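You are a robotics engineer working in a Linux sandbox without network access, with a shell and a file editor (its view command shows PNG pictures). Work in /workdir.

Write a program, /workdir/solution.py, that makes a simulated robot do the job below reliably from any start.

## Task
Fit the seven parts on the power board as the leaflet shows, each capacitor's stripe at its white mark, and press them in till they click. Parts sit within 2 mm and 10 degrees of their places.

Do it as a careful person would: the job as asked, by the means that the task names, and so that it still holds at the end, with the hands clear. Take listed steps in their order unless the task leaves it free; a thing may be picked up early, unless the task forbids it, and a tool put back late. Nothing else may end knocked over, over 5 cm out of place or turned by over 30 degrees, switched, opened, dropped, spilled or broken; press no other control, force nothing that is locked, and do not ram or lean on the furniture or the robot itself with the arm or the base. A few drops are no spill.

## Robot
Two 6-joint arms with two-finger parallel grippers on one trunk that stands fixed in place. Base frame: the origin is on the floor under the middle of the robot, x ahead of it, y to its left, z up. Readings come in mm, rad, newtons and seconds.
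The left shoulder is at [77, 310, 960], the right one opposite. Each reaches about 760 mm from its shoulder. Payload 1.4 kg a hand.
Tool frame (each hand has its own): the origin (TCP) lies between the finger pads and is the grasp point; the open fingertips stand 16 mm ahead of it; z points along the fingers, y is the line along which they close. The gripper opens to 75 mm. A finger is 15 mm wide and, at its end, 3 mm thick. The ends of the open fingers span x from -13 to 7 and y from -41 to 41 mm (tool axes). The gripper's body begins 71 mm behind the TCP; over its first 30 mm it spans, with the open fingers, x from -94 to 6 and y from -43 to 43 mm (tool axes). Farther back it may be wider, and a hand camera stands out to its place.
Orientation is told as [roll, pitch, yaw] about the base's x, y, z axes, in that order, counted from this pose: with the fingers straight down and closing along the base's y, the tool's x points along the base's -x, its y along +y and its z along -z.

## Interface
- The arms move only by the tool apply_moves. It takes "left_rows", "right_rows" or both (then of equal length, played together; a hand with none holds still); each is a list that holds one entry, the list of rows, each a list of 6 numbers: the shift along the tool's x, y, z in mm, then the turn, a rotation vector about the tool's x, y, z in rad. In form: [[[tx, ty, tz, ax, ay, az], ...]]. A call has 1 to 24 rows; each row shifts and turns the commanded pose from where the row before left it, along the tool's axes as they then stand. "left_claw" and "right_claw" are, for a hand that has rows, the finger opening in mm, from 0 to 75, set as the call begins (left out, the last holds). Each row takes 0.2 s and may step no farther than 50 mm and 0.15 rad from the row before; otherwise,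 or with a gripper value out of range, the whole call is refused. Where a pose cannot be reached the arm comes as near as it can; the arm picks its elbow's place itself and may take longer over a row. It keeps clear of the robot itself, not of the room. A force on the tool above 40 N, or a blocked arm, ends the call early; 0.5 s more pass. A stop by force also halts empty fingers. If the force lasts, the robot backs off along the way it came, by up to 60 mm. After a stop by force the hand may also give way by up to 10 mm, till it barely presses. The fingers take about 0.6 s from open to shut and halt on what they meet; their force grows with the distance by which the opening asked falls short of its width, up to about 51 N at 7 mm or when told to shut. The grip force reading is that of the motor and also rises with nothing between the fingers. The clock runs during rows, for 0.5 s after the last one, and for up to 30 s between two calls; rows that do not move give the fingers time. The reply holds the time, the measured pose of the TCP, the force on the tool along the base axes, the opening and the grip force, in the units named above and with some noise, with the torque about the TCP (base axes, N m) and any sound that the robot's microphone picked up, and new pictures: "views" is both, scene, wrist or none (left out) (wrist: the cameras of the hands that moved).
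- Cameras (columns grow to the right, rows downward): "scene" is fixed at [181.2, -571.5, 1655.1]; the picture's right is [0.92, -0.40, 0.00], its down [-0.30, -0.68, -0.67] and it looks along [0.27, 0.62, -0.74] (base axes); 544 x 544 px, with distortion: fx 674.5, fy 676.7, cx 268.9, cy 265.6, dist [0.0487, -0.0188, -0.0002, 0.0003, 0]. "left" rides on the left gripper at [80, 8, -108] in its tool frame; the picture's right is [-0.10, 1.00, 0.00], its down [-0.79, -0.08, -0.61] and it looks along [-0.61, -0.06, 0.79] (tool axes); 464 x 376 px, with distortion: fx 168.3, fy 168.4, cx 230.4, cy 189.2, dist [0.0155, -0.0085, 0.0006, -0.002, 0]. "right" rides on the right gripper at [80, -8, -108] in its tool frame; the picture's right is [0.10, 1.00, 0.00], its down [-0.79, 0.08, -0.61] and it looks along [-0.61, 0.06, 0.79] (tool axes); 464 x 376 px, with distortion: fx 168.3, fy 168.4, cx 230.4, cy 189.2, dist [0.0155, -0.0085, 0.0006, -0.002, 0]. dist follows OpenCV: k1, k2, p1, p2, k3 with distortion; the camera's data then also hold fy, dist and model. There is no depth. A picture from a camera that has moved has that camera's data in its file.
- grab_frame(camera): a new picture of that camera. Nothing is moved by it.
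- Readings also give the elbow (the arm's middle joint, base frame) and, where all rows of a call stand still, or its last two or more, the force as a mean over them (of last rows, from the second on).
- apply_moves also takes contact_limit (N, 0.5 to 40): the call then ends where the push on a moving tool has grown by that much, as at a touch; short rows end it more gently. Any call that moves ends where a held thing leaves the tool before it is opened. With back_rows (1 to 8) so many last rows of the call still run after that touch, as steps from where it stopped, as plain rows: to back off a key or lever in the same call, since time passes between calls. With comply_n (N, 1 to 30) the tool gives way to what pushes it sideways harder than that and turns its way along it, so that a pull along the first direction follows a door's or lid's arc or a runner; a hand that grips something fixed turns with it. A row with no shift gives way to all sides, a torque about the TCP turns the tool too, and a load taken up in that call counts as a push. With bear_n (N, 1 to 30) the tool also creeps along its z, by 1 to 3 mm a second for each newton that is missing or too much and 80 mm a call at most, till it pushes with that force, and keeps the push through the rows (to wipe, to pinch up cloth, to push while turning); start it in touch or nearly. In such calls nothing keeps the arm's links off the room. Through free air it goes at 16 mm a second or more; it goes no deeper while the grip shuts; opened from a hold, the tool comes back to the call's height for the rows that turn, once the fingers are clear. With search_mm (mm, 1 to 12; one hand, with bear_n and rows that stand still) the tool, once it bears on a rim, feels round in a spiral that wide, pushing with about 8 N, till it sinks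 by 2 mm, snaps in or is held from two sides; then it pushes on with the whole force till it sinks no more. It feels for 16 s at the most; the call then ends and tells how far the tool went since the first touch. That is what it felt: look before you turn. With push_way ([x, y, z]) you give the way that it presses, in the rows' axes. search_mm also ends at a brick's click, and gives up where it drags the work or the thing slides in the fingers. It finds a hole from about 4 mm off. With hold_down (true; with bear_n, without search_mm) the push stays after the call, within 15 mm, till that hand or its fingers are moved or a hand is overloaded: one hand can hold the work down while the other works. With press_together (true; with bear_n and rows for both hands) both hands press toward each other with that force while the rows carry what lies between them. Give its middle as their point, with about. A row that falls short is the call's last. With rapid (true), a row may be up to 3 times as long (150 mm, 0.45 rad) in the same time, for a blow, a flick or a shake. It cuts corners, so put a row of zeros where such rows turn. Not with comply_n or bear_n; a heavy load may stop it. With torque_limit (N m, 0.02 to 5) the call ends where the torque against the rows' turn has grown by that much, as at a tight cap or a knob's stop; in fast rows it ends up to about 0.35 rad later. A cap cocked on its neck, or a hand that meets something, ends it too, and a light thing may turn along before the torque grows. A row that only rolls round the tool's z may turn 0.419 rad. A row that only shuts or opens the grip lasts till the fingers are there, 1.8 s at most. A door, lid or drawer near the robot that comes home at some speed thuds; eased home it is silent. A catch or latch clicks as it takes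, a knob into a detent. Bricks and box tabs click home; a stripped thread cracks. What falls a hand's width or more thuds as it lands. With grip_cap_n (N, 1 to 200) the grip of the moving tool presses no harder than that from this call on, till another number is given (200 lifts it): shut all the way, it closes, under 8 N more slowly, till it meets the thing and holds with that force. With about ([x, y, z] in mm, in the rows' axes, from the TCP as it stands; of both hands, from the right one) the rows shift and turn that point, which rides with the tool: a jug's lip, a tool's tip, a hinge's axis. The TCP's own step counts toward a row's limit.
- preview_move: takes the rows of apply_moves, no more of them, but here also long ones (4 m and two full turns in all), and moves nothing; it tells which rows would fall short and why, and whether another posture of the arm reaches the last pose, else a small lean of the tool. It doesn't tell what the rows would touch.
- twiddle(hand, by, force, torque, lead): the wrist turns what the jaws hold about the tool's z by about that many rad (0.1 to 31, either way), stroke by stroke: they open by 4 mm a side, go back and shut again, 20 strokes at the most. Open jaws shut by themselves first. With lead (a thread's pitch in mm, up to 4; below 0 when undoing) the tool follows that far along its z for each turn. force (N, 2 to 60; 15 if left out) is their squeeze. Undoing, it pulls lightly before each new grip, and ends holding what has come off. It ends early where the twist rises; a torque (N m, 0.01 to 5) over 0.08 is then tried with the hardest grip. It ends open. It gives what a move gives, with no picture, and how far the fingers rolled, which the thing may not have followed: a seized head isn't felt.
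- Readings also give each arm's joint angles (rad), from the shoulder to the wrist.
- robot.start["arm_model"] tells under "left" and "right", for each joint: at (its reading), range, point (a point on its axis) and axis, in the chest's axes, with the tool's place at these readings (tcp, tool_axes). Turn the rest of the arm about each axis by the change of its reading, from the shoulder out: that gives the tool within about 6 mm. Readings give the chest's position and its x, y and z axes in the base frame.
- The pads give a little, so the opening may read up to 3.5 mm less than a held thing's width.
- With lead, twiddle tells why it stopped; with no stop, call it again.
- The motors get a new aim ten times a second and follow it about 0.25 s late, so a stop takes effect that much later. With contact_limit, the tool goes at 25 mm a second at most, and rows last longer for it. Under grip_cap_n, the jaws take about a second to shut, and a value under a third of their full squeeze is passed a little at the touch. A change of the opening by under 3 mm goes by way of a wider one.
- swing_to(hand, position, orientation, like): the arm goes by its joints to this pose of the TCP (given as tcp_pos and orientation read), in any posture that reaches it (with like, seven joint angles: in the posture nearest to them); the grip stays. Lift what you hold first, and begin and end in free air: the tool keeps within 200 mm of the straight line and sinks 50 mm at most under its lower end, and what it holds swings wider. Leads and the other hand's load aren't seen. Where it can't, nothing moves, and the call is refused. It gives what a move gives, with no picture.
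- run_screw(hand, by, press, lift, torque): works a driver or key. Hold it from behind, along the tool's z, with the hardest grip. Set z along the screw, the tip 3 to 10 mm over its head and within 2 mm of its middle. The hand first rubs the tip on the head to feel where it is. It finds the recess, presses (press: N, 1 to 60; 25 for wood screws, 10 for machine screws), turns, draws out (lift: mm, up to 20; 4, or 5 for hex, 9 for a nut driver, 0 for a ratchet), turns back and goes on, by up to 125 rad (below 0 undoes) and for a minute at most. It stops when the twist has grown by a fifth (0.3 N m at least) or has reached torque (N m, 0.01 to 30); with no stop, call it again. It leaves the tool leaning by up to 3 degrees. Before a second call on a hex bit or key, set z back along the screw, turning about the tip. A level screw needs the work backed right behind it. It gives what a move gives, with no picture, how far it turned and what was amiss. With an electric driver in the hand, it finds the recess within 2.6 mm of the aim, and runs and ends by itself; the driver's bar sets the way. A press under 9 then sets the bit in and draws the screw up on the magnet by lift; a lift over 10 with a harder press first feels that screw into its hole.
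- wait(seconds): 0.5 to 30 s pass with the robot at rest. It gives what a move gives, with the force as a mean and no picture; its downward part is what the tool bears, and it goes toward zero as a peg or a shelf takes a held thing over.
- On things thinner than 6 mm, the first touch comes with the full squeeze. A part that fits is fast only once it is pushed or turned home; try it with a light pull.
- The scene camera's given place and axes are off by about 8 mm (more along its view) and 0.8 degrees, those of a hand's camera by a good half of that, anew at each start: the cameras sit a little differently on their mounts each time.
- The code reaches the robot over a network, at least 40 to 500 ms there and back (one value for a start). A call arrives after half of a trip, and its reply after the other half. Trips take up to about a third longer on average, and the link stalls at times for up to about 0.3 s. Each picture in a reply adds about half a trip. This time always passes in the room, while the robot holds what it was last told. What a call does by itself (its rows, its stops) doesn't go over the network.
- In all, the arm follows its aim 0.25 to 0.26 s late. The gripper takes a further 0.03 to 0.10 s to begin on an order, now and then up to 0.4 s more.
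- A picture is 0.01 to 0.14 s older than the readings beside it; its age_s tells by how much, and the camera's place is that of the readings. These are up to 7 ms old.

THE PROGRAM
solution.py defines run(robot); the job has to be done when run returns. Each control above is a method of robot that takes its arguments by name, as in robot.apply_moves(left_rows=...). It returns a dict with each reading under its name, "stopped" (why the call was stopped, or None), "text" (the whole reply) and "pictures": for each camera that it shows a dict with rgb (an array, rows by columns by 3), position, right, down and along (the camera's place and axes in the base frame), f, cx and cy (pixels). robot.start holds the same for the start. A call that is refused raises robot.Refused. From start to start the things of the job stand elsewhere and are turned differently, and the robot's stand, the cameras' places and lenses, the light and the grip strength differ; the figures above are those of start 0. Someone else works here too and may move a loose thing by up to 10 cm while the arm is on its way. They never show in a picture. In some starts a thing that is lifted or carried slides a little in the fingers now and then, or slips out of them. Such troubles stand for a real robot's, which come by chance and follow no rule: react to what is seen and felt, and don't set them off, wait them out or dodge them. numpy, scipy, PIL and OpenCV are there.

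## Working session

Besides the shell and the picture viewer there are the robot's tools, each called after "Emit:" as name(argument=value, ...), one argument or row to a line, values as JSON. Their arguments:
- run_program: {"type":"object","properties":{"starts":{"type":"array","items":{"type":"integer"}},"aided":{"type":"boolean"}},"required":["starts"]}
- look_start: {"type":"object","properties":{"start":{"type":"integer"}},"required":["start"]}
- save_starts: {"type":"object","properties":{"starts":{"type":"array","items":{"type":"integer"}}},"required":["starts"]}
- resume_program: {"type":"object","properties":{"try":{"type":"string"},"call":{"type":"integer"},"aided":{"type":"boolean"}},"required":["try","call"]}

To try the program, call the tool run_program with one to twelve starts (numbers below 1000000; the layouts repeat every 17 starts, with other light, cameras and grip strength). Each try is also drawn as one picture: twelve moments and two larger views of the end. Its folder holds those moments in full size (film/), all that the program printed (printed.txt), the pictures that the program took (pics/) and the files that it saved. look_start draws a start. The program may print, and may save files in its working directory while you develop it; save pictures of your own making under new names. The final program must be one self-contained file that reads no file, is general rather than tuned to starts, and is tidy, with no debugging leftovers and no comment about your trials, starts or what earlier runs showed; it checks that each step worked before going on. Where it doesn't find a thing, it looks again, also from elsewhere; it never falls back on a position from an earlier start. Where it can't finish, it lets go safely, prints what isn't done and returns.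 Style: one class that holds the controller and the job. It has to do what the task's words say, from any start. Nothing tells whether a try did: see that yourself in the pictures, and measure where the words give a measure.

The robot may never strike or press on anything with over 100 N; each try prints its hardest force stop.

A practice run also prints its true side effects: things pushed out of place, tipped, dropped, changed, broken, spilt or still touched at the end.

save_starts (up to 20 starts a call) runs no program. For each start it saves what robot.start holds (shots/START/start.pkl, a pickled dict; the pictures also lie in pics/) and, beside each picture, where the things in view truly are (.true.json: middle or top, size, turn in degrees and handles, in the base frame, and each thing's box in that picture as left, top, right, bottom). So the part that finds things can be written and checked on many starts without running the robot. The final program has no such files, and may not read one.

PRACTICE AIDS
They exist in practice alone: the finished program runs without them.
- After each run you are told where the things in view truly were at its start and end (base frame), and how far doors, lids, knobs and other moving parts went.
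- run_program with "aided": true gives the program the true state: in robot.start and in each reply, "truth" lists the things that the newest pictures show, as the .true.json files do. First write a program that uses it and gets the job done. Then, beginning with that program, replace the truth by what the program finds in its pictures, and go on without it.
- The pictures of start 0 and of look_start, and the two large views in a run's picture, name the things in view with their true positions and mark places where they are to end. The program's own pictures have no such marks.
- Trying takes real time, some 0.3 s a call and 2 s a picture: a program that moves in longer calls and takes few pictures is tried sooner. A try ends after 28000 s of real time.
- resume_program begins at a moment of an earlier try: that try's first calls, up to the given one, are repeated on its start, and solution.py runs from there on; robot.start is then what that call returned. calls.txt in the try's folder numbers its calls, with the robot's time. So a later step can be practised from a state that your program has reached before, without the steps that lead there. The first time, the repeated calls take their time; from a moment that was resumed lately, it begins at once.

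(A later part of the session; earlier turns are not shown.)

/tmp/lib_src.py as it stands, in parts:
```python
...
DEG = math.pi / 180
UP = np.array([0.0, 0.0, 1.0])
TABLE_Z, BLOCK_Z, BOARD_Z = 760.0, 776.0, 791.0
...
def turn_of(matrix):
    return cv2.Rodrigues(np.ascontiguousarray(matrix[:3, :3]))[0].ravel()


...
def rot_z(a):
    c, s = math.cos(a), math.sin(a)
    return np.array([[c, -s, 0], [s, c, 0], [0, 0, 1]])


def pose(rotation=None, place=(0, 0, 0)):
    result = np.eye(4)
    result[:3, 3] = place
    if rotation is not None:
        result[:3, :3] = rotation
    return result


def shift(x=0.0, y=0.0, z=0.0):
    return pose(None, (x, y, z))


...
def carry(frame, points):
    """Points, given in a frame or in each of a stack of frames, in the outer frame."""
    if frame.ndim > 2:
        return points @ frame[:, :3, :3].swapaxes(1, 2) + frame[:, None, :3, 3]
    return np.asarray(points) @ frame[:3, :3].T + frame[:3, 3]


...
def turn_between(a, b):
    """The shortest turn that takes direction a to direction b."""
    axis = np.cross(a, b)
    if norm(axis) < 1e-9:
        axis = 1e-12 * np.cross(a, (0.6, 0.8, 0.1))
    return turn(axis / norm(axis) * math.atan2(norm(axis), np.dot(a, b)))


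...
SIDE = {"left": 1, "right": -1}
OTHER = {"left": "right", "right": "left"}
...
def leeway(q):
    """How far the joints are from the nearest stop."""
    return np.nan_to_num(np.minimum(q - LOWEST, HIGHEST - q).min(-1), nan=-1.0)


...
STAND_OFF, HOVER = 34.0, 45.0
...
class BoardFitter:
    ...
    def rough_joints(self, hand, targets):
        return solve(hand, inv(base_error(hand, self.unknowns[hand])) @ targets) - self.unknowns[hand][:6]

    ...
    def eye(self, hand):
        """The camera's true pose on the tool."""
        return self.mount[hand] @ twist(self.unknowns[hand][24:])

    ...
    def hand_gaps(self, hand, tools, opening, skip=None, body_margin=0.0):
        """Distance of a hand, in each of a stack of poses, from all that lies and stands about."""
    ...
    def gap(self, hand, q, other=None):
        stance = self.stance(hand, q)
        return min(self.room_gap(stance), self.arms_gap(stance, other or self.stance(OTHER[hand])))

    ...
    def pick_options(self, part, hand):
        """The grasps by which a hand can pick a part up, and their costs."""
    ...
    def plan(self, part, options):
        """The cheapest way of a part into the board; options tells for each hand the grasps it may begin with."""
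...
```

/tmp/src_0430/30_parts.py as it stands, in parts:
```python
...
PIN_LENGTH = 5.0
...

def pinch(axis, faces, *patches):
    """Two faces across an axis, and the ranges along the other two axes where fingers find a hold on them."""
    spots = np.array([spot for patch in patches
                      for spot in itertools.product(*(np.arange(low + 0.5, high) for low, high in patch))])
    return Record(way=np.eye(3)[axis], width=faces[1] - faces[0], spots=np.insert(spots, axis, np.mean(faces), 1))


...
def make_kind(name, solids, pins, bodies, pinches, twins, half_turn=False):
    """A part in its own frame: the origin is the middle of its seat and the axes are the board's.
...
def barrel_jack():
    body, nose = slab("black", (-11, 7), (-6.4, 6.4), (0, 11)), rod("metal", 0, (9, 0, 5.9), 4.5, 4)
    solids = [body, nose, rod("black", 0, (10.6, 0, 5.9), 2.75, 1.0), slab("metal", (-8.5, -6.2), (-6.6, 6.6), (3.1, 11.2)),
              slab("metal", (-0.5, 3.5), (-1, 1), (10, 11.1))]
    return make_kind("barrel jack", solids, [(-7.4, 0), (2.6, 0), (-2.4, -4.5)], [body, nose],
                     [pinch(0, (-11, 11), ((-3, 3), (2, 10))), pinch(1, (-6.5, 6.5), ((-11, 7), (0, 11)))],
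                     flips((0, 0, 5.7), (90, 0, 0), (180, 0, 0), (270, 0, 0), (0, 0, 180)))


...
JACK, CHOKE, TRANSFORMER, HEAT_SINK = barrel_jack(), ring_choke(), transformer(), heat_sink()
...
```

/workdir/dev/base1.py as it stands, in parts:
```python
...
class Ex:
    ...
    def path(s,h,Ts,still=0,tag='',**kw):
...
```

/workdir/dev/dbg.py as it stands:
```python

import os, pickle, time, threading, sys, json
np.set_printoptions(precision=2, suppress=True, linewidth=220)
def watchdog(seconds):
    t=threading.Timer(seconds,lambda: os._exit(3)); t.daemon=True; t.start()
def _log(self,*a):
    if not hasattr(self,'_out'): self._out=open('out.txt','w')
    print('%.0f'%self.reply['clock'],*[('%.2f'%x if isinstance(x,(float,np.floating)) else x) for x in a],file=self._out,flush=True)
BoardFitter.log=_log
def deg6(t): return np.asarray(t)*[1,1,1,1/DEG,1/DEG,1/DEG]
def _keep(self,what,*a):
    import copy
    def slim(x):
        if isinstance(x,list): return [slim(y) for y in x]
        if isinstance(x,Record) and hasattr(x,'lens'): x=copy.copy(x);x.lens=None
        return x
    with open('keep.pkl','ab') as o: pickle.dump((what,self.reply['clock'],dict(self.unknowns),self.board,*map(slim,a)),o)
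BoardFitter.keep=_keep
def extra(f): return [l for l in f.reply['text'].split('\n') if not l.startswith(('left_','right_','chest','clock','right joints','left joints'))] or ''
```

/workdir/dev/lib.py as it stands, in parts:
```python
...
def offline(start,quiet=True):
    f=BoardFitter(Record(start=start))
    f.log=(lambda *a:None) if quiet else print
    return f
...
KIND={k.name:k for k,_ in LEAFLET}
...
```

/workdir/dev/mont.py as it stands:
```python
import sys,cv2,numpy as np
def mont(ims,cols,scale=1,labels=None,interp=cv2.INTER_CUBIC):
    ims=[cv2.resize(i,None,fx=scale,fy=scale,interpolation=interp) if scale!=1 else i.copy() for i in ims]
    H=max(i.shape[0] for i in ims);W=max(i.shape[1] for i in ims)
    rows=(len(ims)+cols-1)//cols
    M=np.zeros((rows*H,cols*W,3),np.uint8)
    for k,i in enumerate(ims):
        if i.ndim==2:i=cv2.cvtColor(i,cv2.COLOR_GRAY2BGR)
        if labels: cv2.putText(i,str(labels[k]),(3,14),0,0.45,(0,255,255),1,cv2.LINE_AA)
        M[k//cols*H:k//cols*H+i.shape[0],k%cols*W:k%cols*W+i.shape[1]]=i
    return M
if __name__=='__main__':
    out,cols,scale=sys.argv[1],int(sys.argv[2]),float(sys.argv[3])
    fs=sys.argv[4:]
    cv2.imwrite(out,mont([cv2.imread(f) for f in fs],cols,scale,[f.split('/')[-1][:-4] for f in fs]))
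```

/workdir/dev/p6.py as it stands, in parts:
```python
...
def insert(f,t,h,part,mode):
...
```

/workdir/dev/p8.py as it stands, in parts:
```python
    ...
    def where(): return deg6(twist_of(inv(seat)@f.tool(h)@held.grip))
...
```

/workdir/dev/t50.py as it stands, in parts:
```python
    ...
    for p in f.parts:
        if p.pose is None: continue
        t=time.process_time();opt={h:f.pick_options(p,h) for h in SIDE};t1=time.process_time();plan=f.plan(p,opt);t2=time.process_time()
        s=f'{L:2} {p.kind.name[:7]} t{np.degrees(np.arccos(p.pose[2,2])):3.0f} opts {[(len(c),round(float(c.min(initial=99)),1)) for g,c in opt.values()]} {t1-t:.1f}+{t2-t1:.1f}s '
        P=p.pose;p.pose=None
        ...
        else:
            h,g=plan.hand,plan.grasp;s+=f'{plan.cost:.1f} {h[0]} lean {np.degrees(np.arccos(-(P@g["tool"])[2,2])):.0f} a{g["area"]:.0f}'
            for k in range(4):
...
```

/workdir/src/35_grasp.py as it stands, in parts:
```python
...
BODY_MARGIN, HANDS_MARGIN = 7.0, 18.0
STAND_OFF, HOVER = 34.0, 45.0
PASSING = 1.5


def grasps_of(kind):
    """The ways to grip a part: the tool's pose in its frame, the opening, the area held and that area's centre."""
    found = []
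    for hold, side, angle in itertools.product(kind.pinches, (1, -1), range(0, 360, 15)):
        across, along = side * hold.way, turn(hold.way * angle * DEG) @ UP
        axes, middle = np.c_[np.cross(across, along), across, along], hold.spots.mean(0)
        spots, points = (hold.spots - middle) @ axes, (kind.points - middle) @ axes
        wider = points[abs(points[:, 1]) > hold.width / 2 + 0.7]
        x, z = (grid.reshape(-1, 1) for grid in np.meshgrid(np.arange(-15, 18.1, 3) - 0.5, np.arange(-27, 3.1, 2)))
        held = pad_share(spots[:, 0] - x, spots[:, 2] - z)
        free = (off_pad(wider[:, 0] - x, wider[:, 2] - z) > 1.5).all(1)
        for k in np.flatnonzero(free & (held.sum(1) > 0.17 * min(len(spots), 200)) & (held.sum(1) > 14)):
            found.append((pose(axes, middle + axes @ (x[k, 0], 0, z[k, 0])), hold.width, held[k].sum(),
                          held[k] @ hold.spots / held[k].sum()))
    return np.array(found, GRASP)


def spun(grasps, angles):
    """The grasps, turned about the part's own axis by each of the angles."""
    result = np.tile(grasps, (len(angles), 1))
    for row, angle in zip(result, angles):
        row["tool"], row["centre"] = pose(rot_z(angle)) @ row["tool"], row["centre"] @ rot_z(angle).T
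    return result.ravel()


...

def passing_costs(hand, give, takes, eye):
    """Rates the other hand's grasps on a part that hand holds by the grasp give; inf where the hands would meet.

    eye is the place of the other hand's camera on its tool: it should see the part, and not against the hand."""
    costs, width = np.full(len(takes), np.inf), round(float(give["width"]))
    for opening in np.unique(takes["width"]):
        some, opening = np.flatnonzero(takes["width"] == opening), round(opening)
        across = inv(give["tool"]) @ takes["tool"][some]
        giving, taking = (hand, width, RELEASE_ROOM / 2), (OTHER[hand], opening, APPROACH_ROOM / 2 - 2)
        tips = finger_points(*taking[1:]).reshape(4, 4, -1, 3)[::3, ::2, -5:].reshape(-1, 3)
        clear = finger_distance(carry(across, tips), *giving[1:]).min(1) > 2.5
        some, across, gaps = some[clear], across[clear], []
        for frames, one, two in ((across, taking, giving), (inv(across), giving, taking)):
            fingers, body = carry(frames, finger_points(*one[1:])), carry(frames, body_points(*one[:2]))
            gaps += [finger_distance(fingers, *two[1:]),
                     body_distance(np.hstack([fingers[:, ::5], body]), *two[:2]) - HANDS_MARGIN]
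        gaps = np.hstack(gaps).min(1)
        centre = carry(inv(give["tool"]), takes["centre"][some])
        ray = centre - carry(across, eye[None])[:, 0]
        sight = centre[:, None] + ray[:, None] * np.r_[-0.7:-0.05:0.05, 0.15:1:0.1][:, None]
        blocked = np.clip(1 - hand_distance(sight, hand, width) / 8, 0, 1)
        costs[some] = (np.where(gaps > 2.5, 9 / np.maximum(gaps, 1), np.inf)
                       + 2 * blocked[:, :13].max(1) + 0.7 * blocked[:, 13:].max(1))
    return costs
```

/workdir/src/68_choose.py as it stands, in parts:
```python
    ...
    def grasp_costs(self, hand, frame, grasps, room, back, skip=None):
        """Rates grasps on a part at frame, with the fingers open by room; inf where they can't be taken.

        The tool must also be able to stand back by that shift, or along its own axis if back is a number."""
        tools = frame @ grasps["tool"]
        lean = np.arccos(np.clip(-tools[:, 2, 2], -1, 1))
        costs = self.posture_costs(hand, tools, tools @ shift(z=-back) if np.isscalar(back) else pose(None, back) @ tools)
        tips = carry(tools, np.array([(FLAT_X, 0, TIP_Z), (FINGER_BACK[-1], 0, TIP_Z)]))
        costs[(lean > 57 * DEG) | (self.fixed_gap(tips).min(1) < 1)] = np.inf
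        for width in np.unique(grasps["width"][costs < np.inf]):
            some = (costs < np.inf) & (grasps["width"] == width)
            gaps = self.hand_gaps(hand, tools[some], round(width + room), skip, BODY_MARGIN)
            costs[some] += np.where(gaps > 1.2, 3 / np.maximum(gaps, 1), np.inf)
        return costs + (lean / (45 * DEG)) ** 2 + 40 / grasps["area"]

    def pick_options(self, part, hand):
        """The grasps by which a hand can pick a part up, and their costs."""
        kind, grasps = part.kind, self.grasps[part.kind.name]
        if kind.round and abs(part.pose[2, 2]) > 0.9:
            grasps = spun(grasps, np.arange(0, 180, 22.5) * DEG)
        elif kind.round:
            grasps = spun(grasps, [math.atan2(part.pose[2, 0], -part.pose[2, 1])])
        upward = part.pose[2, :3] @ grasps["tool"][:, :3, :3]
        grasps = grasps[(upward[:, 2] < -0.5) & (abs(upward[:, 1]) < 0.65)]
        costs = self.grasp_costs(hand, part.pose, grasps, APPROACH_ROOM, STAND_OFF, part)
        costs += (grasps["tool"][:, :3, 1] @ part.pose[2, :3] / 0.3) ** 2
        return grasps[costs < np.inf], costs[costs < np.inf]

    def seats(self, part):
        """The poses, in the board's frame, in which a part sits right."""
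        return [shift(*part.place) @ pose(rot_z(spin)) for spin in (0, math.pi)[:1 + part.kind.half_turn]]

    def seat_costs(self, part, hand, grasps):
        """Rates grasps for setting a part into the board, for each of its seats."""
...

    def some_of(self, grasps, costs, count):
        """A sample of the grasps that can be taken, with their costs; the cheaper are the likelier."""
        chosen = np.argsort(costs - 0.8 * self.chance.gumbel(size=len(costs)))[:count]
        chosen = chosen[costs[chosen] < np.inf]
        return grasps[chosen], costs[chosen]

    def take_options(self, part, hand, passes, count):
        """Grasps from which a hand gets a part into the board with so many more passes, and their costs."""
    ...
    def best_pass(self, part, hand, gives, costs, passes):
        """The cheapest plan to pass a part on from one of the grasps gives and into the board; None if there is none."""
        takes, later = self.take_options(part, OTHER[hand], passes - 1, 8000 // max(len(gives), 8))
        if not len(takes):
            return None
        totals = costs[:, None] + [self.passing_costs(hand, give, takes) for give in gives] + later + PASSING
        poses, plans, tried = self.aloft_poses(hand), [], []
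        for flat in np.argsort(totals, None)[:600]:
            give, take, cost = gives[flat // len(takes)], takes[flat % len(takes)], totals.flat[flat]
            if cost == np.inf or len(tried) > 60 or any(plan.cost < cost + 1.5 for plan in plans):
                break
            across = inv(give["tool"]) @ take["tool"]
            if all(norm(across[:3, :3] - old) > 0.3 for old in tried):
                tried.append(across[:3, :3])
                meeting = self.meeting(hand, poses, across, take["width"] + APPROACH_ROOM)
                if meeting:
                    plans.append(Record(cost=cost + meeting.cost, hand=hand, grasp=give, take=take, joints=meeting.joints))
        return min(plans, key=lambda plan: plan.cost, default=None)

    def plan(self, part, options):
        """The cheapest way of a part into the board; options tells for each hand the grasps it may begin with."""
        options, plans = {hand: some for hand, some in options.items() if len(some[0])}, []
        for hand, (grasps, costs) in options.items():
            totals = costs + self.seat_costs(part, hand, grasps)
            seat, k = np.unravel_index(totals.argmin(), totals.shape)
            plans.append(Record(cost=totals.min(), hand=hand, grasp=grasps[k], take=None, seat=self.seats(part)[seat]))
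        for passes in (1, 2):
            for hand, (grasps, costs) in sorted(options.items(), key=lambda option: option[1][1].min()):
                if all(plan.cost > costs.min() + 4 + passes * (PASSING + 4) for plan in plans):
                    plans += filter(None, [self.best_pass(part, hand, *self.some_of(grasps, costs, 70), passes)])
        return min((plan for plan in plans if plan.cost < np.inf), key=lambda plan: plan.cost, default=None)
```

```bash
cd /workdir && python3 - <<'E'
def sub(path,a,b,n=1):
    s=open(path).read(); assert s.count(a)>=1,(path,a); open(path,'w').write(s.replace(a,b) if n==0 else s.replace(a,b,n))
sub('src/30_parts.py','''pinch(1, (-6.5, 6.5), ((-11, 7), (0, 11)))],''','''pinch(1, (-6.5, 6.5), ((-11, 7), (0, 11))),
                      pinch(2, (0, 11), ((-11, 7), (-6, 6)))],''')
sub('src/35_grasp.py','np.meshgrid(np.arange(-15, 18.1, 3) - 0.5, np.arange(-27, 3.1, 2))','np.meshgrid(np.arange(-15.5, 18, 1.5), np.arange(-27, 0.1, 1.5))')
sub('src/35_grasp.py','''free & (held.sum(1) > 0.17 * min(len(spots), 200)) & (held.sum(1) > 14))''','''free & (held.sum(1) > max(14, kind.radius)))''')
sub('src/35_grasp.py','PASSING = 1.5\n','PASSING, PAIRS = 1.5, 24000\n')
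sub('src/35_grasp.py','min(1) > 2.5\n','min(1) > 2\n')
sub('src/35_grasp.py','np.where(gaps > 2.5, 9','np.where(gaps > 2, 9')
s=open('src/68_choose.py').read()
a=s.index('    def some_of');b=s.index('    def passing_costs')
s=s[:a]+'''    def some_of(self, costs, count, spread=1.5):
        """Numbers of some of the options that can be taken; the cheaper are the likelier."""
        chosen = np.argsort(costs - spread * self.chance.gumbel(size=len(costs)))[:count]
        return chosen[costs[chosen] < np.inf]

    def all_grasps(self, kind):
        grasps = self.grasps[kind.name]
        return spun(grasps, np.arange(0, 180, 22.5) * DEG) if kind.round else grasps

    def seat_options(self, part, hand, count):
        """Some of the grasps by which a hand can set a part into the board, and their costs."""
        grasps = self.all_grasps(part.kind)
        grasps = grasps[grasps["tool"][:, 2, 2] < -0.5]
        costs = self.seat_costs(part, hand, grasps).min(0)
        some = self.some_of(costs, count)
        return grasps[some], costs[some]

'''+s[b:]
a=s.index('        takes, later = self.take_options(part, OTHER[hand], passes - 1, 8000');b=s.index('        poses, plans, tried =')
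s=s[:a]+'''        count = min(PAIRS // len(gives), 3000)
        if passes == 1:
            takes, later = self.seat_options(part, OTHER[hand], count)
        else:
            takes = self.chance.choice(self.all_grasps(part.kind), count)
            later = 40 / takes["area"]
        totals = costs[:, None] + [self.passing_costs(hand, give, takes) for give in gives] + later + passes * PASSING
        if passes == 2:
            some, (ends, last) = self.some_of(totals.min(0), 120, 0.5), self.seat_options(part, hand, 200)
            onward = [np.min(last + self.passing_costs(OTHER[hand], take, ends), initial=np.inf) for take in takes[some]]
            takes, totals = takes[some], totals[:, some] + onward
'''+s[b:]
s=s.replace('''                    plans += filter(None, [self.best_pass(part, hand, *self.some_of(grasps, costs, 70), passes)])
''','''                    some = self.some_of(costs, 120 if passes == 1 else 20)
                    plans += filter(None, [self.best_pass(part, hand, grasps[some], costs[some], passes)])
''')
s=s.replace('''        for width in np.unique(grasps["width"][costs < np.inf]):
            some = (costs < np.inf) & (grasps["width"] == width)
            gaps = self.hand_gaps(hand, tools[some], round(width + room), skip, BODY_MARGIN)
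            costs[some] += np.where(gaps > 1.2, 3 / np.maximum(gaps, 1), np.inf)
        return costs + (lean / (45 * DEG)) ** 2 + 40 / grasps["area"]
''','''        costs += (lean / (45 * DEG)) ** 2 + 40 / grasps["area"]
        tested, gaps = self.some_of(costs, 2500), np.zeros(len(grasps))
        for width in np.unique(grasps["width"][tested]):
            some = tested[grasps["width"][tested] == width]
            gaps[some] = self.hand_gaps(hand, tools[some], round(width + room), skip, BODY_MARGIN)
        return costs + np.where(gaps > 1.2, 3 / np.maximum(gaps, 1), np.inf)
''')
s=s.replace('''        if kind.round and abs(part.pose[2, 2]) > 0.9:
            grasps = spun(grasps, np.arange(0, 180, 22.5) * DEG)
        elif kind.round:
            grasps = spun(grasps, [math.atan2(part.pose[2, 0], -part.pose[2, 1])])
''','''        if kind.round and abs(part.pose[2, 2]) < 0.9:
            grasps = spun(self.grasps[kind.name], [math.atan2(part.pose[2, 0], -part.pose[2, 1])])
''').replace('kind, grasps = part.kind, self.grasps[part.kind.name]','kind, grasps = part.kind, self.all_grasps(part.kind)')
open('src/68_choose.py','w').write(s)
s=open('dev/t50.py').read()
s=s.replace("        if p.pose is None: continue\n","        if p.pose is None: continue\n        if p.pose[2,2]>.99 and p.kind is not JACK: p.pose=f.board@f.seats(p)[0];continue\n").replace('''a{g["area"]:.0f}''','''w{g["width"]:.0f}a{g["area"]:.0f}''').replace("opts {","y{p.pose[2,1]:.1f} opts {")
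open('dev/t50.py','w').write(s)
E
cd dev && (OMP_NUM_THREADS=1 timeout 500 python3 t50.py 0 1 2 3 4 5 6 7 8 > /tmp/a2.txt 2>&1 & OMP_NUM_THREADS=1 timeout 500 python3 t50.py 9 10 11 12 13 14 15 16 > /tmp/b2.txt 2>&1; wait); cat /tmp/a2.txt /tmp/b2.txt
```

```text
 0 barrel  t  1 y0.0 opts [(9, 5.3), (401, 2.0)] 0.2+0.1s 3.9 r lean 1 w13a54 | seat 1.9 lean 0
 0 ring ch t 96 y1.0 opts [(145, 2.4), (0, 99.0)] 0.1+1.5s 7.5 l lean 6 w21a22 > 4.9 pass 1.0 z873 w10a72 0.3s | seat 1.6 lean 30
 0 small c t179 y0.0 opts [(320, 1.8), (437, 1.4)] 1.8+1.2s 9.2 r lean 14 w13a27 > 7.2 pass 1.4 z919 w13a25 0.6s | seat 2.7 lean 30
 0 heat si t109 y0.9 opts [(200, 1.7), (0, 99.0)] 0.1+2.2s 8.3 l lean 20 w24a41 > 6.2 pass 1.7 z882 w24a40 0.4s | seat 2.2 lean 15
 1 barrel  t  1 y0.0 opts [(26, 3.9), (672, 1.6)] 0.3+0.1s 3.2 r lean 1 w13a54 | seat 1.6 lean 0
 1 ring ch t 96 y1.0 opts [(43, 2.8), (20, 3.8)] 0.1+1.7s 9.1 l lean 9 w21a22 > 5.8 pass 1.4 z900 w10a58 0.6s | seat 1.6 lean 30
 1 small c t 90 y0.9 opts [(1, 5.5), (46, 2.8)] 0.1+1.9s 15.9 r lean 0 w13a24 > 11.5 pass 4.9 z892 w13a19 0.8s | seat 4.1 lean 45
 2 barrel  t 14 y0.1 opts [(72, 2.5), (0, 99.0)] 0.1+1.5s 17.6 l lean 32 w13a47 > 14.0 pass 1.8 z926 w13a23 0.6s > 10.5 pass 3.2 z889 w22a17 0.2s | seat 4.7 lean 45
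 2 ring ch t 98 y1.0 opts [(45, 3.0), (0, 99.0)] 0.1+1.2s 9.2 l lean 7 w21a22 > 5.6 pass 1.4 z889 w10a58 0.2s | seat 1.7 lean 30
 3 barrel  t  2 y-0.0 opts [(5, 5.8), (24, 3.1)] 0.1+0.0s 6.1 r lean 13 w22a26 | seat 3.1 lean 15
 3 ring ch t 98 y1.0 opts [(62, 2.5), (0, 99.0)] 0.1+1.5s 8.1 l lean 7 w21a22 > 5.7 pass 1.5 z876 w10a58 0.4s | seat 1.7 lean 30
 4 barrel  t  1 y0.0 opts [(0, 99.0), (106, 2.0)] 0.1+0.0s 4.8 r lean 30 w13a49 | seat 2.8 lean 30
 4 ring ch t 97 y1.0 opts [(415, 2.2), (47, 3.4)] 0.2+1.5s 7.7 l lean 8 w21a20 > 4.7 pass 0.9 z866 w10a72 0.5s | seat 1.5 lean 30
 5 barrel  t 36 y0.6 opts [(19, 3.4), (83, 2.3)] 0.2+1.9s 16.1 r lean 25 w22a29 > 13.0 pass 2.6 z865 w13a33 1.3s > 8.6 pass 1.7 z905 w22a23 0.2s | seat 3.7 lean 30
 5 ring ch t 97 y1.0 opts [(67, 2.8), (0, 99.0)] 0.1+1.2s 8.8 l lean 8 w21a22 > 6.1 pass 1.3 z899 w10a60 0.2s | seat 2.2 lean 45
 5 small c t 90 y0.1 opts [(59, 3.0), (111, 2.1)] 0.1+2.4s 12.8 r lean 15 w13a22 > 9.4 pass 2.6 z891 w13a16 1.1s | seat 4.1 lean 30
 5 small c t 90 y-0.7 opts [(39, 3.2), (348, 2.2)] 0.1+1.7s 10.2 r lean 0 w13a28 > 7.2 pass 1.8 z871 w13a30 1.3s | seat 3.1 lean 30
 5 heat si t108 y0.9 opts [(449, 1.0), (82, 2.0)] 0.3+1.7s 7.6 l lean 18 w24a51 > 6.1 pass 1.5 z879 w24a45 0.2s | seat 2.4 lean 30
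 6 barrel  t  1 y-0.0 opts [(0, 99.0), (602, 1.7)] 0.2+0.0s 3.9 r lean 1 w13a54 | seat 2.2 lean 0
 6 small c t 90 y-0.8 opts [(43, 2.9), (109, 1.9)] 0.2+1.7s 11.9 l lean 15 w13a20 > 7.7 pass 1.9 z912 w13a25 0.5s | seat 2.7 lean 30
 6 heat si t109 y0.9 opts [(914, 1.2), (0, 99.0)] 0.5+1.6s 7.5 l lean 4 w24a64 > 6.1 pass 1.8 z877 w24a45 0.4s | seat 2.1 lean 15
 6 large c t179 y0.0 opts [(308, 2.3), (2006, 1.1)] 1.0+2.2s 7.4 r lean 14 w22a47 > 6.1 pass 1.3 z942 w22a50 1.4s | seat 1.8 lean 30
 7 ring ch t 95 y1.0 opts [(311, 2.4), (19, 3.6)] 0.2+1.6s 7.6 l lean 5 w21a22 > 4.9 pass 1.0 z871 w10a72 0.3s | seat 1.6 lean 30
 7 small c t 90 y-0.2 opts [(2, 5.3), (75, 2.6)] 0.1+2.0s 15.7 r lean 15 w13a17 > 10.2 pass 3.6 z928 w13a16 0.9s | seat 3.4 lean 30
 8 barrel  t  1 y-0.0 opts [(13, 4.7), (699, 1.6)] 0.3+0.1s 3.2 r lean 1 w13a54 | seat 1.6 lean 0
 8 small c t 90 y-0.1 opts [(0, 99.0), (102, 2.0)] 0.1+1.2s 9.6 r lean 0 w13a33 > 7.0 pass 1.8 z870 w13a21 0.8s | seat 2.9 lean 30
 8 heat si t 90 y-1.0 opts [(109, 2.2), (0, 99.0)] 0.1+1.2s 9.1 l lean 15 w24a30 > 6.4 pass 1.6 z878 w24a46 0.4s | seat 2.7 lean 15
 9 barrel  t 90 y-1.0 opts [(0, 99.0), (86, 2.3)] 0.0+0.6s 15.8 r lean 45 w22a16 > 10.5 pass 4.4 z874 w13a23 0.1s | seat 4.0 lean 45
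10 barrel  t  1 y-0.0 opts [(27, 3.7), (555, 1.7)] 0.2+0.0s 3.5 r lean 1 w13a54 | seat 1.8 lean 0
10 heat si t 91 y-1.0 opts [(629, 1.6), (0, 99.0)] 0.2+1.2s 8.5 l lean 14 w24a30 > 6.3 pass 1.3 z913 w24a40 0.4s | seat 2.2 lean 15
10 large c t 90 y0.2 opts [(0, 99.0), (254, 1.6)] 0.1+2.5s 8.2 r lean 15 w22a34 > 6.3 pass 1.9 z868 w22a33 2.1s | seat 2.2 lean 15
11 barrel  t 92 y-1.0 opts [(0, 99.0), (0, 99.0)] 0.0+0.0s NO PLAN
11 ring ch t 96 y1.0 opts [(251, 2.5), (15, 3.9)] 0.2+1.9s 7.8 l lean 6 w21a22 > 4.9 pass 1.0 z871 w10a72 0.3s | seat 1.7 lean 30
12 barrel  t  1 y-0.0 opts [(16, 4.5), (655, 1.5)] 0.3+0.1s 3.3 r lean 1 w13a54 | seat 1.5 lean 0
12 small c t 91 y-0.2 opts [(4, 5.3), (445, 1.9)] 0.2+1.1s 9.4 r lean 1 w13a28 > 6.8 pass 1.6 z870 w13a21 0.7s | seat 2.9 lean 30
12 small c t 90 y-0.9 opts [(0, 99.0), (150, 1.9)] 0.1+2.9s 14.2 r lean 0 w13a28 > 11.2 pass 1.9 z861 w13a28 2.3s > 6.9 pass 1.8 z907 w13a37 0.8s | seat 2.2 lean 30
12 heat si t 85 y0.1 opts [(453, 1.5), (138, 2.0)] 0.1+1.4s 7.3 l lean 7 w15a42 > 5.3 pass 1.0 z873 w24a40 0.4s | seat 2.0 lean 15
12 large c t 90 y-0.2 opts [(0, 99.0), (559, 1.4)] 0.2+1.5s 8.4 r lean 30 w22a37 > 5.3 pass 0.9 z909 w22a50 1.2s | seat 1.7 lean 30
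13 barrel  t  1 y-0.0 opts [(0, 99.0), (43, 3.5)] 0.1+0.0s 6.9 r lean 46 w13a34 | seat 3.3 lean 45
13 ring ch t 96 y1.0 opts [(342, 2.3), (0, 99.0)] 0.1+1.5s 7.7 l lean 6 w21a27 > 5.1 pass 1.0 z873 w10a72 0.3s | seat 1.7 lean 30
13 heat si t120 y-0.2 opts [(0, 99.0), (422, 1.7)] 0.1+1.6s 7.8 r lean 19 w15a38 > 5.3 pass 0.9 z857 w24a40 0.6s | seat 2.1 lean 15
14 ring ch t 95 y1.0 opts [(214, 2.7), (8, 4.0)] 0.1+1.7s 7.9 l lean 5 w21a22 > 4.8 pass 1.0 z870 w10a72 0.3s | seat 1.6 lean 30
14 small c t 90 y0.9 opts [(0, 99.0), (24, 3.0)] 0.1+1.0s 13.1 r lean 30 w13a16 > 8.7 pass 2.7 z865 w13a19 0.9s | seat 3.7 lean 45
14 small c t 91 y0.2 opts [(0, 99.0), (66, 2.4)] 0.1+1.1s 10.0 r lean 1 w13a22 > 6.6 pass 1.6 z871 w13a30 0.8s | seat 2.6 lean 30
14 heat si t 59 y-0.8 opts [(0, 99.0), (0, 99.0)] 0.1+0.0s NO PLAN
14 large c t 91 y0.2 opts [(0, 99.0), (672, 1.9)] 0.2+1.5s 8.8 r lean 1 w22a38 > 5.3 pass 1.0 z865 w22a35 1.2s | seat 2.0 lean 30
15 barrel  t178 y-0.0 opts [(0, 99.0), (27, 3.8)] 0.1+0.4s 12.3 r lean 28 w13a36 > 8.3 pass 1.5 z911 w22a23 0.1s | seat 3.7 lean 30
15 small c t 90 y-0.2 opts [(0, 99.0), (8, 3.9)] 0.1+2.3s 15.5 r lean 0 w13a17 > 11.7 pass 1.2 z931 w13a24 1.8s > 6.4 pass 1.7 z874 w13a35 0.5s | seat 2.4 lean 30
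15 heat si t 89 y-1.0 opts [(1241, 0.9), (0, 99.0)] 0.2+0.0s 5.2 l lean 44 w24a70 | seat 2.6 lean 45
16 barrel  t  1 y-0.0 opts [(0, 99.0), (597, 1.7)] 0.2+0.1s 3.6 r lean 1 w13a54 | seat 1.9 lean 0
```

```bash
cd /workdir/dev && cat > /tmp/q.py <<'E'
import sys; sys.path.insert(0,'/workdir/dev')
from lib import *
for L in (11,9,3,13):
    out,fix,board,unk=pickle.load(open(f'/tmp/fit{L}.pkl','rb'));f=offline(pickle.load(open(f'/workdir/shots/{L}/start.pkl','rb')))
    f.fixtures,f.board,f.unknowns=fix,board,unk
    for name,P,_,_ in out:
        p=next(p for p in f.parts if p.kind.name==name and p.pose is None);p.pose=P
    p=f.parts[0];print(L,p.pose, fix['leaflet'].pose[:3,3],turn_of(fix['leaflet'].pose)/DEG,f.unknowns['right'][:6])
    g=f.grasps[p.kind.name];T=p.pose@g['tool'];g=g[(T[:,2,2]<-.5)&(abs(T[:,2,1])<.65)];T=p.pose@g['tool']
    q=f.rough_joints('right',T);far=f.rough_joints('right',T@shift(z=-STAND_OFF))
    key=np.round(np.c_[g['width'],T[:,:3,2],T[:,:3,0]],2)
    for k in np.unique(key,axis=0):
        s=(key==k).all(1);gap=f.hand_gaps('right',T[s],round(k[0]+14),p,BODY_MARGIN);i=np.flatnonzero(s)[gap.argmax()]
        if np.isfinite(q[i]).all(): print(k,s.sum(),'gap %.1f'%gap.max(),'area %.0f'%g['area'][i],q[i],'%.2f %.2f'%(leeway(q[i]),leeway(far[i])))
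E
OMP_NUM_THREADS=1 timeout 250 python3 /tmp/q.py; ls /workdir/runs/014_start1711/film /workdir/shots/11/pics
```

```text
11 [[   0.93   -0.01   -0.38  634.1 ]
 [   0.38   -0.03    0.93 -204.88]
 [  -0.02   -1.     -0.03  781.19]
 [   0.      0.      0.      1.  ]] [721.41  99.48 866.82] [-2.11 22.94 10.36] [-0.01  0.01 -0.02  0.06 -0.02  0.02]
9 [[  -0.76    0.01    0.65  490.89]
 [  -0.65    0.02   -0.76 -261.69]
 [  -0.02   -1.     -0.01  782.29]
 [   0.      0.      0.      1.  ]] [809.77 -85.33 866.82] [ 1.51 22.97 -7.4 ] [ 0.    0.   -0.01  0.01 -0.01  0.03]
[22.   -0.32  0.39 -0.86  0.57 -0.65 -0.51] 133 gap 3.8 area 14 [-0.02  1.05  1.02  1.44  0.42  2.35] -0.29 -0.32
[22.   -0.16  0.21 -0.96 -0.63  0.73  0.27] 136 gap 5.3 area 14 [-0.08  1.13  0.91  1.29  0.22 -0.79] 0.25 0.11
[22.   -0.16  0.21 -0.96  0.63 -0.73 -0.27] 137 gap 4.9 area 14 [0.06 0.83 1.38 1.08 0.25 2.21] -0.15 -0.17
[22.    0.01  0.02 -1.   -0.65  0.76  0.01] 137 gap 6.0 area 16 [-0.01  0.9   1.28  0.96  0.04 -0.88] 0.58 0.48
[22.    0.01  0.02 -1.    0.65 -0.76 -0.01] 137 gap 6.0 area 16 [0.15 0.7  1.64 0.79 0.04 2.1 ] -0.04 -0.04
[22.    0.18 -0.18 -0.97 -0.63  0.74 -0.25] 137 gap 4.9 area 14 [ 0.07  0.73  1.56  0.68 -0.17 -0.95] 0.85 0.76
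[22.    0.18 -0.18 -0.97  0.63 -0.74  0.25] 136 gap 5.3 area 14 [ 0.25  0.64  1.82  0.55 -0.2   2.01] 0.04 0.06
[22.    0.33 -0.37 -0.87 -0.56  0.67 -0.49] 133 gap 3.9 area 14 [ 0.17  0.63  1.78  0.44 -0.41 -1.  ] 1.06 1.00
[22.    0.33 -0.37 -0.87  0.56 -0.67  0.49] 128 gap -2.3 area 19 [ 0.31  0.67  1.93  0.3  -0.44  1.99] 0.07 0.11
[22.    0.46 -0.53 -0.71 -0.46  0.55 -0.7 ] 134 gap 3.0 area 14 [ 0.27  0.59  1.95  0.19 -0.66 -1.02] 0.88 0.86
[22.    0.46 -0.53 -0.71  0.46 -0.55  0.7 ] 130 gap -19.7 area 18 [ 0.37  0.73  2.02  0.06 -0.7   1.99] 0.07 0.15
[22.    0.57 -0.65 -0.51 -0.32  0.39 -0.86] 134 gap -7.8 area 19 [ 0.36  0.63  2.08 -0.1  -0.92 -0.99] 0.62 0.58
[22.    0.57 -0.65 -0.51  0.32 -0.39  0.86] 129 gap -22.9 area 19 [ 0.44  0.84  2.07 -0.2  -0.96  2.03] 0.03 0.17
3 [[   0.35    0.94    0.03  540.4 ]
 [  -0.94    0.35    0.01 -125.09]
 [  -0.01   -0.03    1.    775.79]
 [   0.      0.      0.      1.  ]] [689.89 187.73 866.82] [-3.31 22.84 16.28] [ 0.    0.01 -0.01  0.03 -0.02  0.07]
[13.   -0.2   0.46 -0.86  0.28 -0.82 -0.5 ] 235 gap 4.6 area 15 [0.24 1.31 0.48 1.43 0.55 1.62] 0.11 -1.00
[13.   -0.12  0.24 -0.96 -0.33  0.91  0.26] 230 gap 6.4 area 15 [ 0.17  1.36  0.44  1.4   0.29 -1.46] 0.13 -1.00
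[13.   -0.12  0.24 -0.96  0.33 -0.91 -0.26] 233 gap 5.7 area 14 [0.35 1.22 0.63 1.31 0.3  1.5 ] 0.23 0.04
[13.   -0.03 -0.01 -1.   -0.35  0.94  0.01] 237 gap 7.2 area 15 [ 0.27  1.24  0.62  1.3   0.03 -1.56] 0.23 0.05
[13.   -0.03 -0.01 -1.    0.35 -0.94 -0.01] 237 gap 7.2 area 16 [0.43 1.23 0.62 1.3  0.04 1.41] 0.23 0.05
[13.    0.06 -0.25 -0.97 -0.34  0.9  -0.25] 233 gap 5.7 area 14 [ 0.34  1.21  0.64  1.3  -0.22 -1.63] 0.24 0.06
[13.    0.06 -0.25 -0.97  0.34 -0.9   0.25] 230 gap 6.4 area 15 [ 0.51  1.33  0.49  1.38 -0.21  1.33] 0.16 -1.00
[13.    0.14 -0.47 -0.87 -0.32  0.81 -0.49] 235 gap 4.7 area 15 [ 0.44  1.29  0.52  1.4  -0.48 -1.75] 0.14 -1.00
[22.   -0.03 -0.01 -1.    0.94  0.35 -0.03] 130 gap 5.0 area 17 [ 0.34  0.94  1.19  1.02  0.04 -3.2 ] -1.14 -1.14
[22.    0.21  0.08 -0.97 -0.91 -0.34 -0.23] 130 gap 4.5 area 15 [ 0.34  1.07  0.93  0.89  0.04 -0.07] 0.65 0.58
[22.    0.21  0.08 -0.97  0.91  0.34  0.23] 132 gap 4.8 area 16 [ 0.34  0.75  1.62  0.52  0.04 -3.21] -1.15 -1.15
[22.    0.44  0.17 -0.88 -0.83 -0.3  -0.47] 129 gap 3.8 area 15 [ 0.34  0.8   1.5   0.33  0.04 -0.07] 1.20 1.15
[22.    0.44  0.17 -0.88  0.83  0.3   0.47] 134 gap 4.5 area 15 [ 0.34  0.65  1.97  0.01  0.04 -3.21] -1.15 -1.15
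[22.    0.64  0.24 -0.73 -0.69 -0.25 -0.68] 130 gap -2.7 area 17 [ 0.34  0.67  1.87 -0.17  0.04 -0.07] 1.18 1.08
[22.    0.64  0.24 -0.73  0.69  0.25  0.68] 134 gap -15.6 area 14 [ 0.34  0.7   2.23 -0.56  0.04  3.07] -1.01 -1.15
[22.    0.8   0.3  -0.53 -0.5  -0.18 -0.85] 128 gap -15.6 area 24 [ 0.34  0.71  2.09 -0.69  0.04 -0.08] 0.84 0.83
[22.    0.8   0.3  -0.53  0.5   0.18  0.85] 133 gap -26.4 area 26 [ 0.34  0.88  2.31 -1.09  0.04  3.06] -1.00 -1.00
13 [[  -0.46    0.89   -0.01  647.16]
 [  -0.89   -0.46   -0.02 -212.34]
 [  -0.02   -0.      1.    776.17]
 [   0.      0.      0.      1.  ]] [734.25 154.   866.82] [ 0. 23.  0.] [-0.01 -0.   -0.    0.02  0.01 -0.04]
[13.    0.24  0.46 -0.86  0.4   0.76  0.52] 228 gap 7.3 area 15 [-0.03  1.22  0.85  0.81  0.48 -2.04] 0.02 0.05
[13.    0.33  0.64 -0.69 -0.32 -0.61 -0.72] 238 gap 5.4 area 14 [0.03 1.19 0.82 0.66 0.68 0.94] 0.56 0.64
[13.    0.33  0.64 -0.69  0.32  0.61  0.72] 232 gap 5.3 area 15 [-0.06  1.2   1.06  0.49  0.72 -2.09] -0.03 0.02
[22.    0.24 -0.1  -0.97  0.85 -0.45  0.26] 132 gap 4.9 area 16 [ 0.25  1.16  0.85  0.92 -0.16  2.47] -0.41 -0.40
[22.    0.45 -0.21 -0.87 -0.76  0.41 -0.5 ] 129 gap 3.8 area 15 [ 0.21  1.24  0.64  0.82 -0.31 -0.58] 0.38 0.52
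[22.    0.45 -0.21 -0.87  0.76 -0.41  0.5 ] 134 gap 1.9 area 15 [ 0.31  1.    1.29  0.44 -0.35  2.47] -0.41 -0.38
[22.    0.63 -0.31 -0.71 -0.62  0.34 -0.71] 130 gap -6.8 area 17 [ 0.26  1.01  1.21  0.27 -0.48 -0.54] 0.95 1.03
[22.    0.63 -0.31 -0.71  0.62 -0.34  0.71] 134 gap -18.3 area 16 [ 0.36  0.99  1.55 -0.   -0.54  2.51] -0.45 -0.41
[22.    0.77 -0.39 -0.5  -0.44  0.25 -0.87] 128 gap -14.1 area 24 [ 0.3   0.99  1.48 -0.22 -0.64 -0.44] 0.89 0.86
[22.    0.77 -0.39 -0.5   0.44 -0.25  0.87] 133 gap -26.5 area 39 [ 0.36  1.1   1.59 -0.42 -0.69  2.66] -0.60 -0.56
/workdir/runs/014_start1711/film:
00_0s.png
01_33s.png
02_57s.png
03_90s.png
04_118s.png
05_172s.png
06_206s.png
07_257s.png
08_309s.png
09_387s.png
10_458s.png
11_539s.png

/workdir/shots/11/pics:
000_left.json
000_left.png
000_left.true.json
000_right.json
000_right.png
000_right.true.json
000_scene.json
000_scene.png
000_scene.true.json
```

View /workdir/shots/11/pics/000_scene.png

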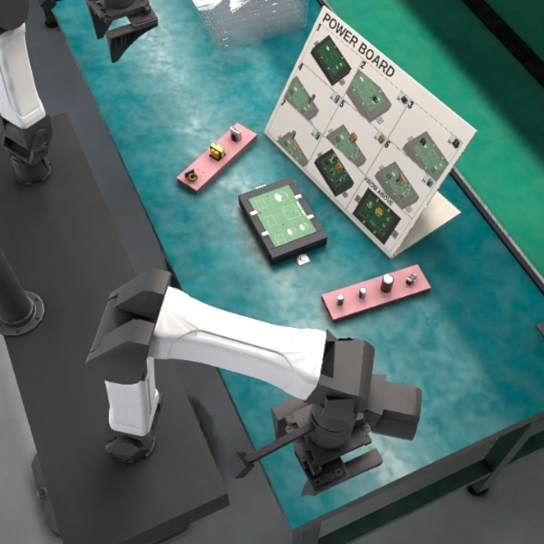

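```bash
cd /workdir && sed -i 's/turn(hold.way \* angle \* DEG) @ UP/turn(hold.way * angle * DEG) @ np.roll(hold.way, 1)/' src/35_grasp.py && cd dev && sed -i 's/if p.pose\[2,2\]>.99 and p.kind is not JACK/if p.pose[2,2]>.99 and p.kind is not JACK or os.environ.get("J") and p.kind is not JACK/' t50.py && J=1 OMP_NUM_THREADS=1 timeout 500 python3 t50.py 5 9 11 15 3 13; cat > /tmp/q.py <<'E'
import sys; sys.path.insert(0,'/workdir/dev')
from lib import *
t=time.time()
for k in KIND.values():
    g=grasps_of(k);print(k.name,len(g),time.time()-t)
E
OMP_NUM_THREADS=1 python3 /tmp/q.py
```

```text
 5 barrel  t 36 y0.6 opts [(19, 3.4), (83, 2.3)] 0.1+1.7s 15.6 r lean 25 w22a29 > 13.0 pass 2.6 z865 w13a33 1.2s > 8.6 pass 1.7 z905 w22a23 0.1s | seat 3.7 lean 30
 9 barrel  t 90 y-1.0 opts [(0, 99.0), (91, 2.3)] 0.1+0.5s 15.8 r lean 45 w22a16 > 10.5 pass 4.4 z874 w13a23 0.1s | seat 4.0 lean 45
11 barrel  t 92 y-1.0 opts [(0, 99.0), (0, 99.0)] 0.0+0.0s NO PLAN
15 barrel  t178 y-0.0 opts [(0, 99.0), (27, 3.8)] 0.1+0.4s 12.3 r lean 28 w13a36 > 8.3 pass 1.5 z911 w22a23 0.1s | seat 3.7 lean 30
 3 barrel  t  2 y-0.0 opts [(5, 5.8), (24, 3.1)] 0.1+0.0s 6.1 r lean 13 w22a26 | seat 3.1 lean 15
13 barrel  t  1 y-0.0 opts [(0, 99.0), (43, 3.5)] 0.1+0.0s 6.9 r lean 46 w13a34 | seat 3.3 lean 45
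barrel jack 17910 1.289764165878296
ring choke 11824 2.194239854812622
small capacitor 8844 2.7314646244049072
transformer 14386 3.8165676593780518
heat sink 20980 5.082818984985352
large capacitor 10232 5.609081745147705
```

```bash
cd /workdir && python3 - <<'E'
def sub(path,a,b,n=1):
    s=open(path).read(); assert s.count(a)>=1,(path,a); open(path,'w').write(s.replace(a,b) if n==0 else s.replace(a,b,n))
sub('src/30_parts.py','''    return make_kind("barrel jack", solids, [(-7.4, 0), (2.6, 0), (-2.4, -4.5)], [body, nose],
                     [pinch(0, (-11, 11), ((-3, 3), (2, 10))), pinch(1, (-6.5, 6.5), ((-11, 7), (0, 11))),
                      pinch(2, (0, 11), ((-11, 7), (-6, 6)))],''','''    pins = [(-7.4, 0), (2.6, 0), (-2.4, -4.5)]
    on_pins = pinch(2, (-PIN_LENGTH, 11), *[((x - 0.5, x + 0.5), (y - 0.5, y + 0.5)) for x, y in pins * 5], force=12)
    return make_kind("barrel jack", solids, pins, [body, nose],
                     [pinch(0, (-11, 11), ((-3, 3), (2, 10))), pinch(1, (-6.5, 6.5), ((-11, 7), (0, 11))), on_pins],''')
sub('src/30_parts.py','def pinch(axis, faces, *patches):','def pinch(axis, faces, *patches, force=200):')
sub('src/30_parts.py','''    return Record(way=np.eye(3)[axis], width=faces[1] - faces[0], spots=np.insert(spots, axis, np.mean(faces), 1))''','''    return Record(way=np.eye(3)[axis], width=faces[1] - faces[0], force=force,
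                  spots=np.insert(spots, axis, np.mean(faces), 1))''')
sub('src/35_grasp.py','max(14, kind.radius)','max(14, kind.radius - 2)')
E
cd dev; J=1 OMP_NUM_THREADS=1 timeout 500 python3 t50.py 9 11 & cat > /tmp/q.py <<'E'
import sys; sys.path.insert(0,'/workdir/dev')
from lib import *
L=9
out,fix,board,unk=pickle.load(open(f'/tmp/fit{L}.pkl','rb'));f=offline(pickle.load(open(f'/workdir/shots/{L}/start.pkl','rb')))
f.fixtures,f.board,f.unknowns=fix,board,unk
p=f.parts[0];k=p.kind;print(k.rests)
for nm,way in (('-y up',(0,-1,0)),('+y up',(0,1,0)),('upside',(0,0,-1))):
  for y in (60,-120):
    s=''
    for yaw in range(0,360,45):
        R=rot_z(yaw*DEG)@turn_between(np.array(way,float),UP);P=pose(R,(370,y,0));P[2,3]=TABLE_Z-carry(P,k.points)[:,2].min();p.pose=P
        pl=f.plan(p,{h:f.pick_options(p,h) for h in SIDE});s+=' %.1f%s%s'%(pl.cost,pl.hand[0],'' if pl.take is None else '%d>%d'%(pl.grasp['width'],pl.take['width'])) if pl else ' -'
    print(nm,y,s,flush=True)
E
OMP_NUM_THREADS=1 timeout 550 python3 /tmp/q.py; wait
```

```text
 9 barrel  t 90 y-1.0 opts [(0, 99.0), (86, 2.3)] 0.1+0.6s 15.8 r lean 45 w22a16 > 10.5 pass 4.4 z874 w13a23 0.1s | seat 4.0 lean 45
11 barrel  t 92 y-1.0 opts [(0, 99.0), (0, 99.0)] 0.0+0.0s NO PLAN
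[[ 0.    0.    1.  ]
 [ 0.   -0.   -1.  ]
 [ 0.   -1.    0.  ]
 [ 0.    1.    0.  ]
 [-0.   -0.62  0.79]
 [-0.59 -0.2   0.78]
 [-0.36  0.4   0.84]
 [ 1.    0.    0.  ]
 [-1.   -0.    0.  ]
 [ 0.38  0.43  0.82]
 [ 0.81 -0.    0.58]]
-y up 60  10.6l22>13 10.7l22>13 10.6l22>13 11.1l22>13 12.6r22>13 12.8r22>13 14.7l22>13 11.0l22>13
-y up -120  12.8l22>13 12.8l22>13 12.4r22>13 11.1l22>13 12.3r22>13 12.4r22>13 14.2l22>13 13.3l22>13
+y up 60  12.7r22>13 12.8r22>13 14.6l22>13 10.7l22>13 10.7l22>13 10.7l22>13 10.7l22>13 10.7l22>13
+y up -120  12.4r22>13 12.4r22>13 14.6l22>13 13.1l22>13 12.8l22>13 12.8l22>13 12.4r22>13 11.1l22>13
upside 60  10.4l13>22 10.8l13>22 10.6l13>22 10.2l13>22 10.3l13>22 10.1l13>22 10.5l13>22 10.7l13>22
upside -120  10.9r13>22 11.2r13>22 11.0r13>22 11.0r13>22 10.8r13>22 10.9r13>22 11.2r13>22 11.1r13>22
```

```bash
cd /workdir && python3 - <<'E'
def sub(path,a,b,n=1):
    s=open(path).read(); assert s.count(a)>=1,(path,a); open(path,'w').write(s.replace(a,b) if n==0 else s.replace(a,b,n))
sub('src/30_parts.py','''    pins = [(-7.4, 0), (2.6, 0), (-2.4, -4.5)]
    on_pins = pinch(2, (-PIN_LENGTH, 11), *[((x - 0.5, x + 0.5), (y - 0.5, y + 0.5)) for x, y in pins * 5], force=12)
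    return make_kind("barrel jack", solids, pins, [body, nose],
                     [pinch(0, (-11, 11), ((-3, 3), (2, 10))), pinch(1, (-6.5, 6.5), ((-11, 7), (0, 11))), on_pins],''','''    return make_kind("barrel jack", solids, [(-7.4, 0), (2.6, 0), (-2.4, -4.5)], [body, nose],
                     [pinch(0, (-11, 11), ((-3, 3), (2, 10))), pinch(1, (-6.5, 6.5), ((-11, 7), (0, 11))),
                      pinch(2, (-PIN_LENGTH, 11), ((-6.4, 1.5), (-2, 0)), force=12)],''')
E
cd dev; J=1 OMP_NUM_THREADS=1 timeout 500 python3 t50.py 9 11; cat > /tmp/q.py <<'E'
import sys; sys.path.insert(0,'/workdir/dev')
from lib import *
for L in (11,):
    out,fix,board,unk=pickle.load(open(f'/tmp/fit{L}.pkl','rb'));f=offline(pickle.load(open(f'/workdir/shots/{L}/start.pkl','rb')))
    f.fixtures,f.board,f.unknowns=fix,board,unk
    for name,P,_,_ in out:
        p=next(p for p in f.parts if p.kind.name==name and p.pose is None);p.pose=P
    p=f.parts[0];print(len(JACK.pinches[2].spots))
    g=f.grasps[p.kind.name];T=p.pose@g['tool'];g=g[(T[:,2,2]<-.5)&(abs(T[:,2,1])<.65)];T=p.pose@g['tool']
    q=f.rough_joints('right',T);far=f.rough_joints('right',T@shift(z=-STAND_OFF))
    key=np.round(np.c_[g['width'],T[:,:3,2],T[:,:3,0]],2)
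    for k in np.unique(key,axis=0):
        s=(key==k).all(1);gap=f.hand_gaps('right',T[s],round(k[0]+14),p,BODY_MARGIN);i=np.flatnonzero(s)[gap.argmax()]
        if np.isfinite(q[i]).all(): print(k,s.sum(),'gap %.1f'%gap.max(),'area %.1f'%g['area'][i],q[i],'%.2f %.2f'%(leeway(q[i]),leeway(far[i])))
E
OMP_NUM_THREADS=1 timeout 250 python3 /tmp/q.py
```

```text
 9 barrel  t 90 y-1.0 opts [(0, 99.0), (96, 2.3)] 0.1+0.4s 15.8 r lean 45 w22a16 > 10.5 pass 4.4 z874 w13a23 0.1s | seat 4.0 lean 45
11 barrel  t 92 y-1.0 opts [(0, 99.0), (0, 99.0)] 0.0+0.0s NO PLAN
16
[16.    0.23  0.07 -0.97  0.9   0.37  0.24] 76 gap -3.4 area 14.1 [ 0.16  1.    1.15  0.7   0.06 -2.92] -0.86 -0.86
[16.    0.45  0.16 -0.88 -0.81 -0.34 -0.48] 65 gap -0.3 area 14.5 [0.18 1.07 0.99 0.54 0.12 0.19] 0.73 0.84
[16.    0.45  0.16 -0.88  0.81  0.34  0.48] 80 gap -7.4 area 14.5 [ 0.14  0.85  1.59  0.15  0.13 -2.92] -0.86 -0.85
[16.    0.65  0.24 -0.72 -0.66 -0.29 -0.69] 62 gap -1.0 area 15.0 [ 0.16  0.88  1.48 -0.02  0.18  0.17] 1.18 1.31
[16.    0.65  0.24 -0.72  0.66  0.29  0.69] 76 gap -9.8 area 16.0 [ 0.12  0.88  1.83 -0.37  0.2  -2.94] -0.88 -0.87
[16.    0.8   0.31 -0.52 -0.47 -0.22 -0.85] 64 gap -8.3 area 15.1 [ 0.13  0.84  1.79 -0.55  0.24  0.14] 0.99 0.96
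[16.    0.8   0.31 -0.52  0.47  0.22  0.85] 76 gap -23.0 area 14.5 [ 0.11  0.98  1.9  -0.8   0.26 -2.99] -0.93 -0.92
```

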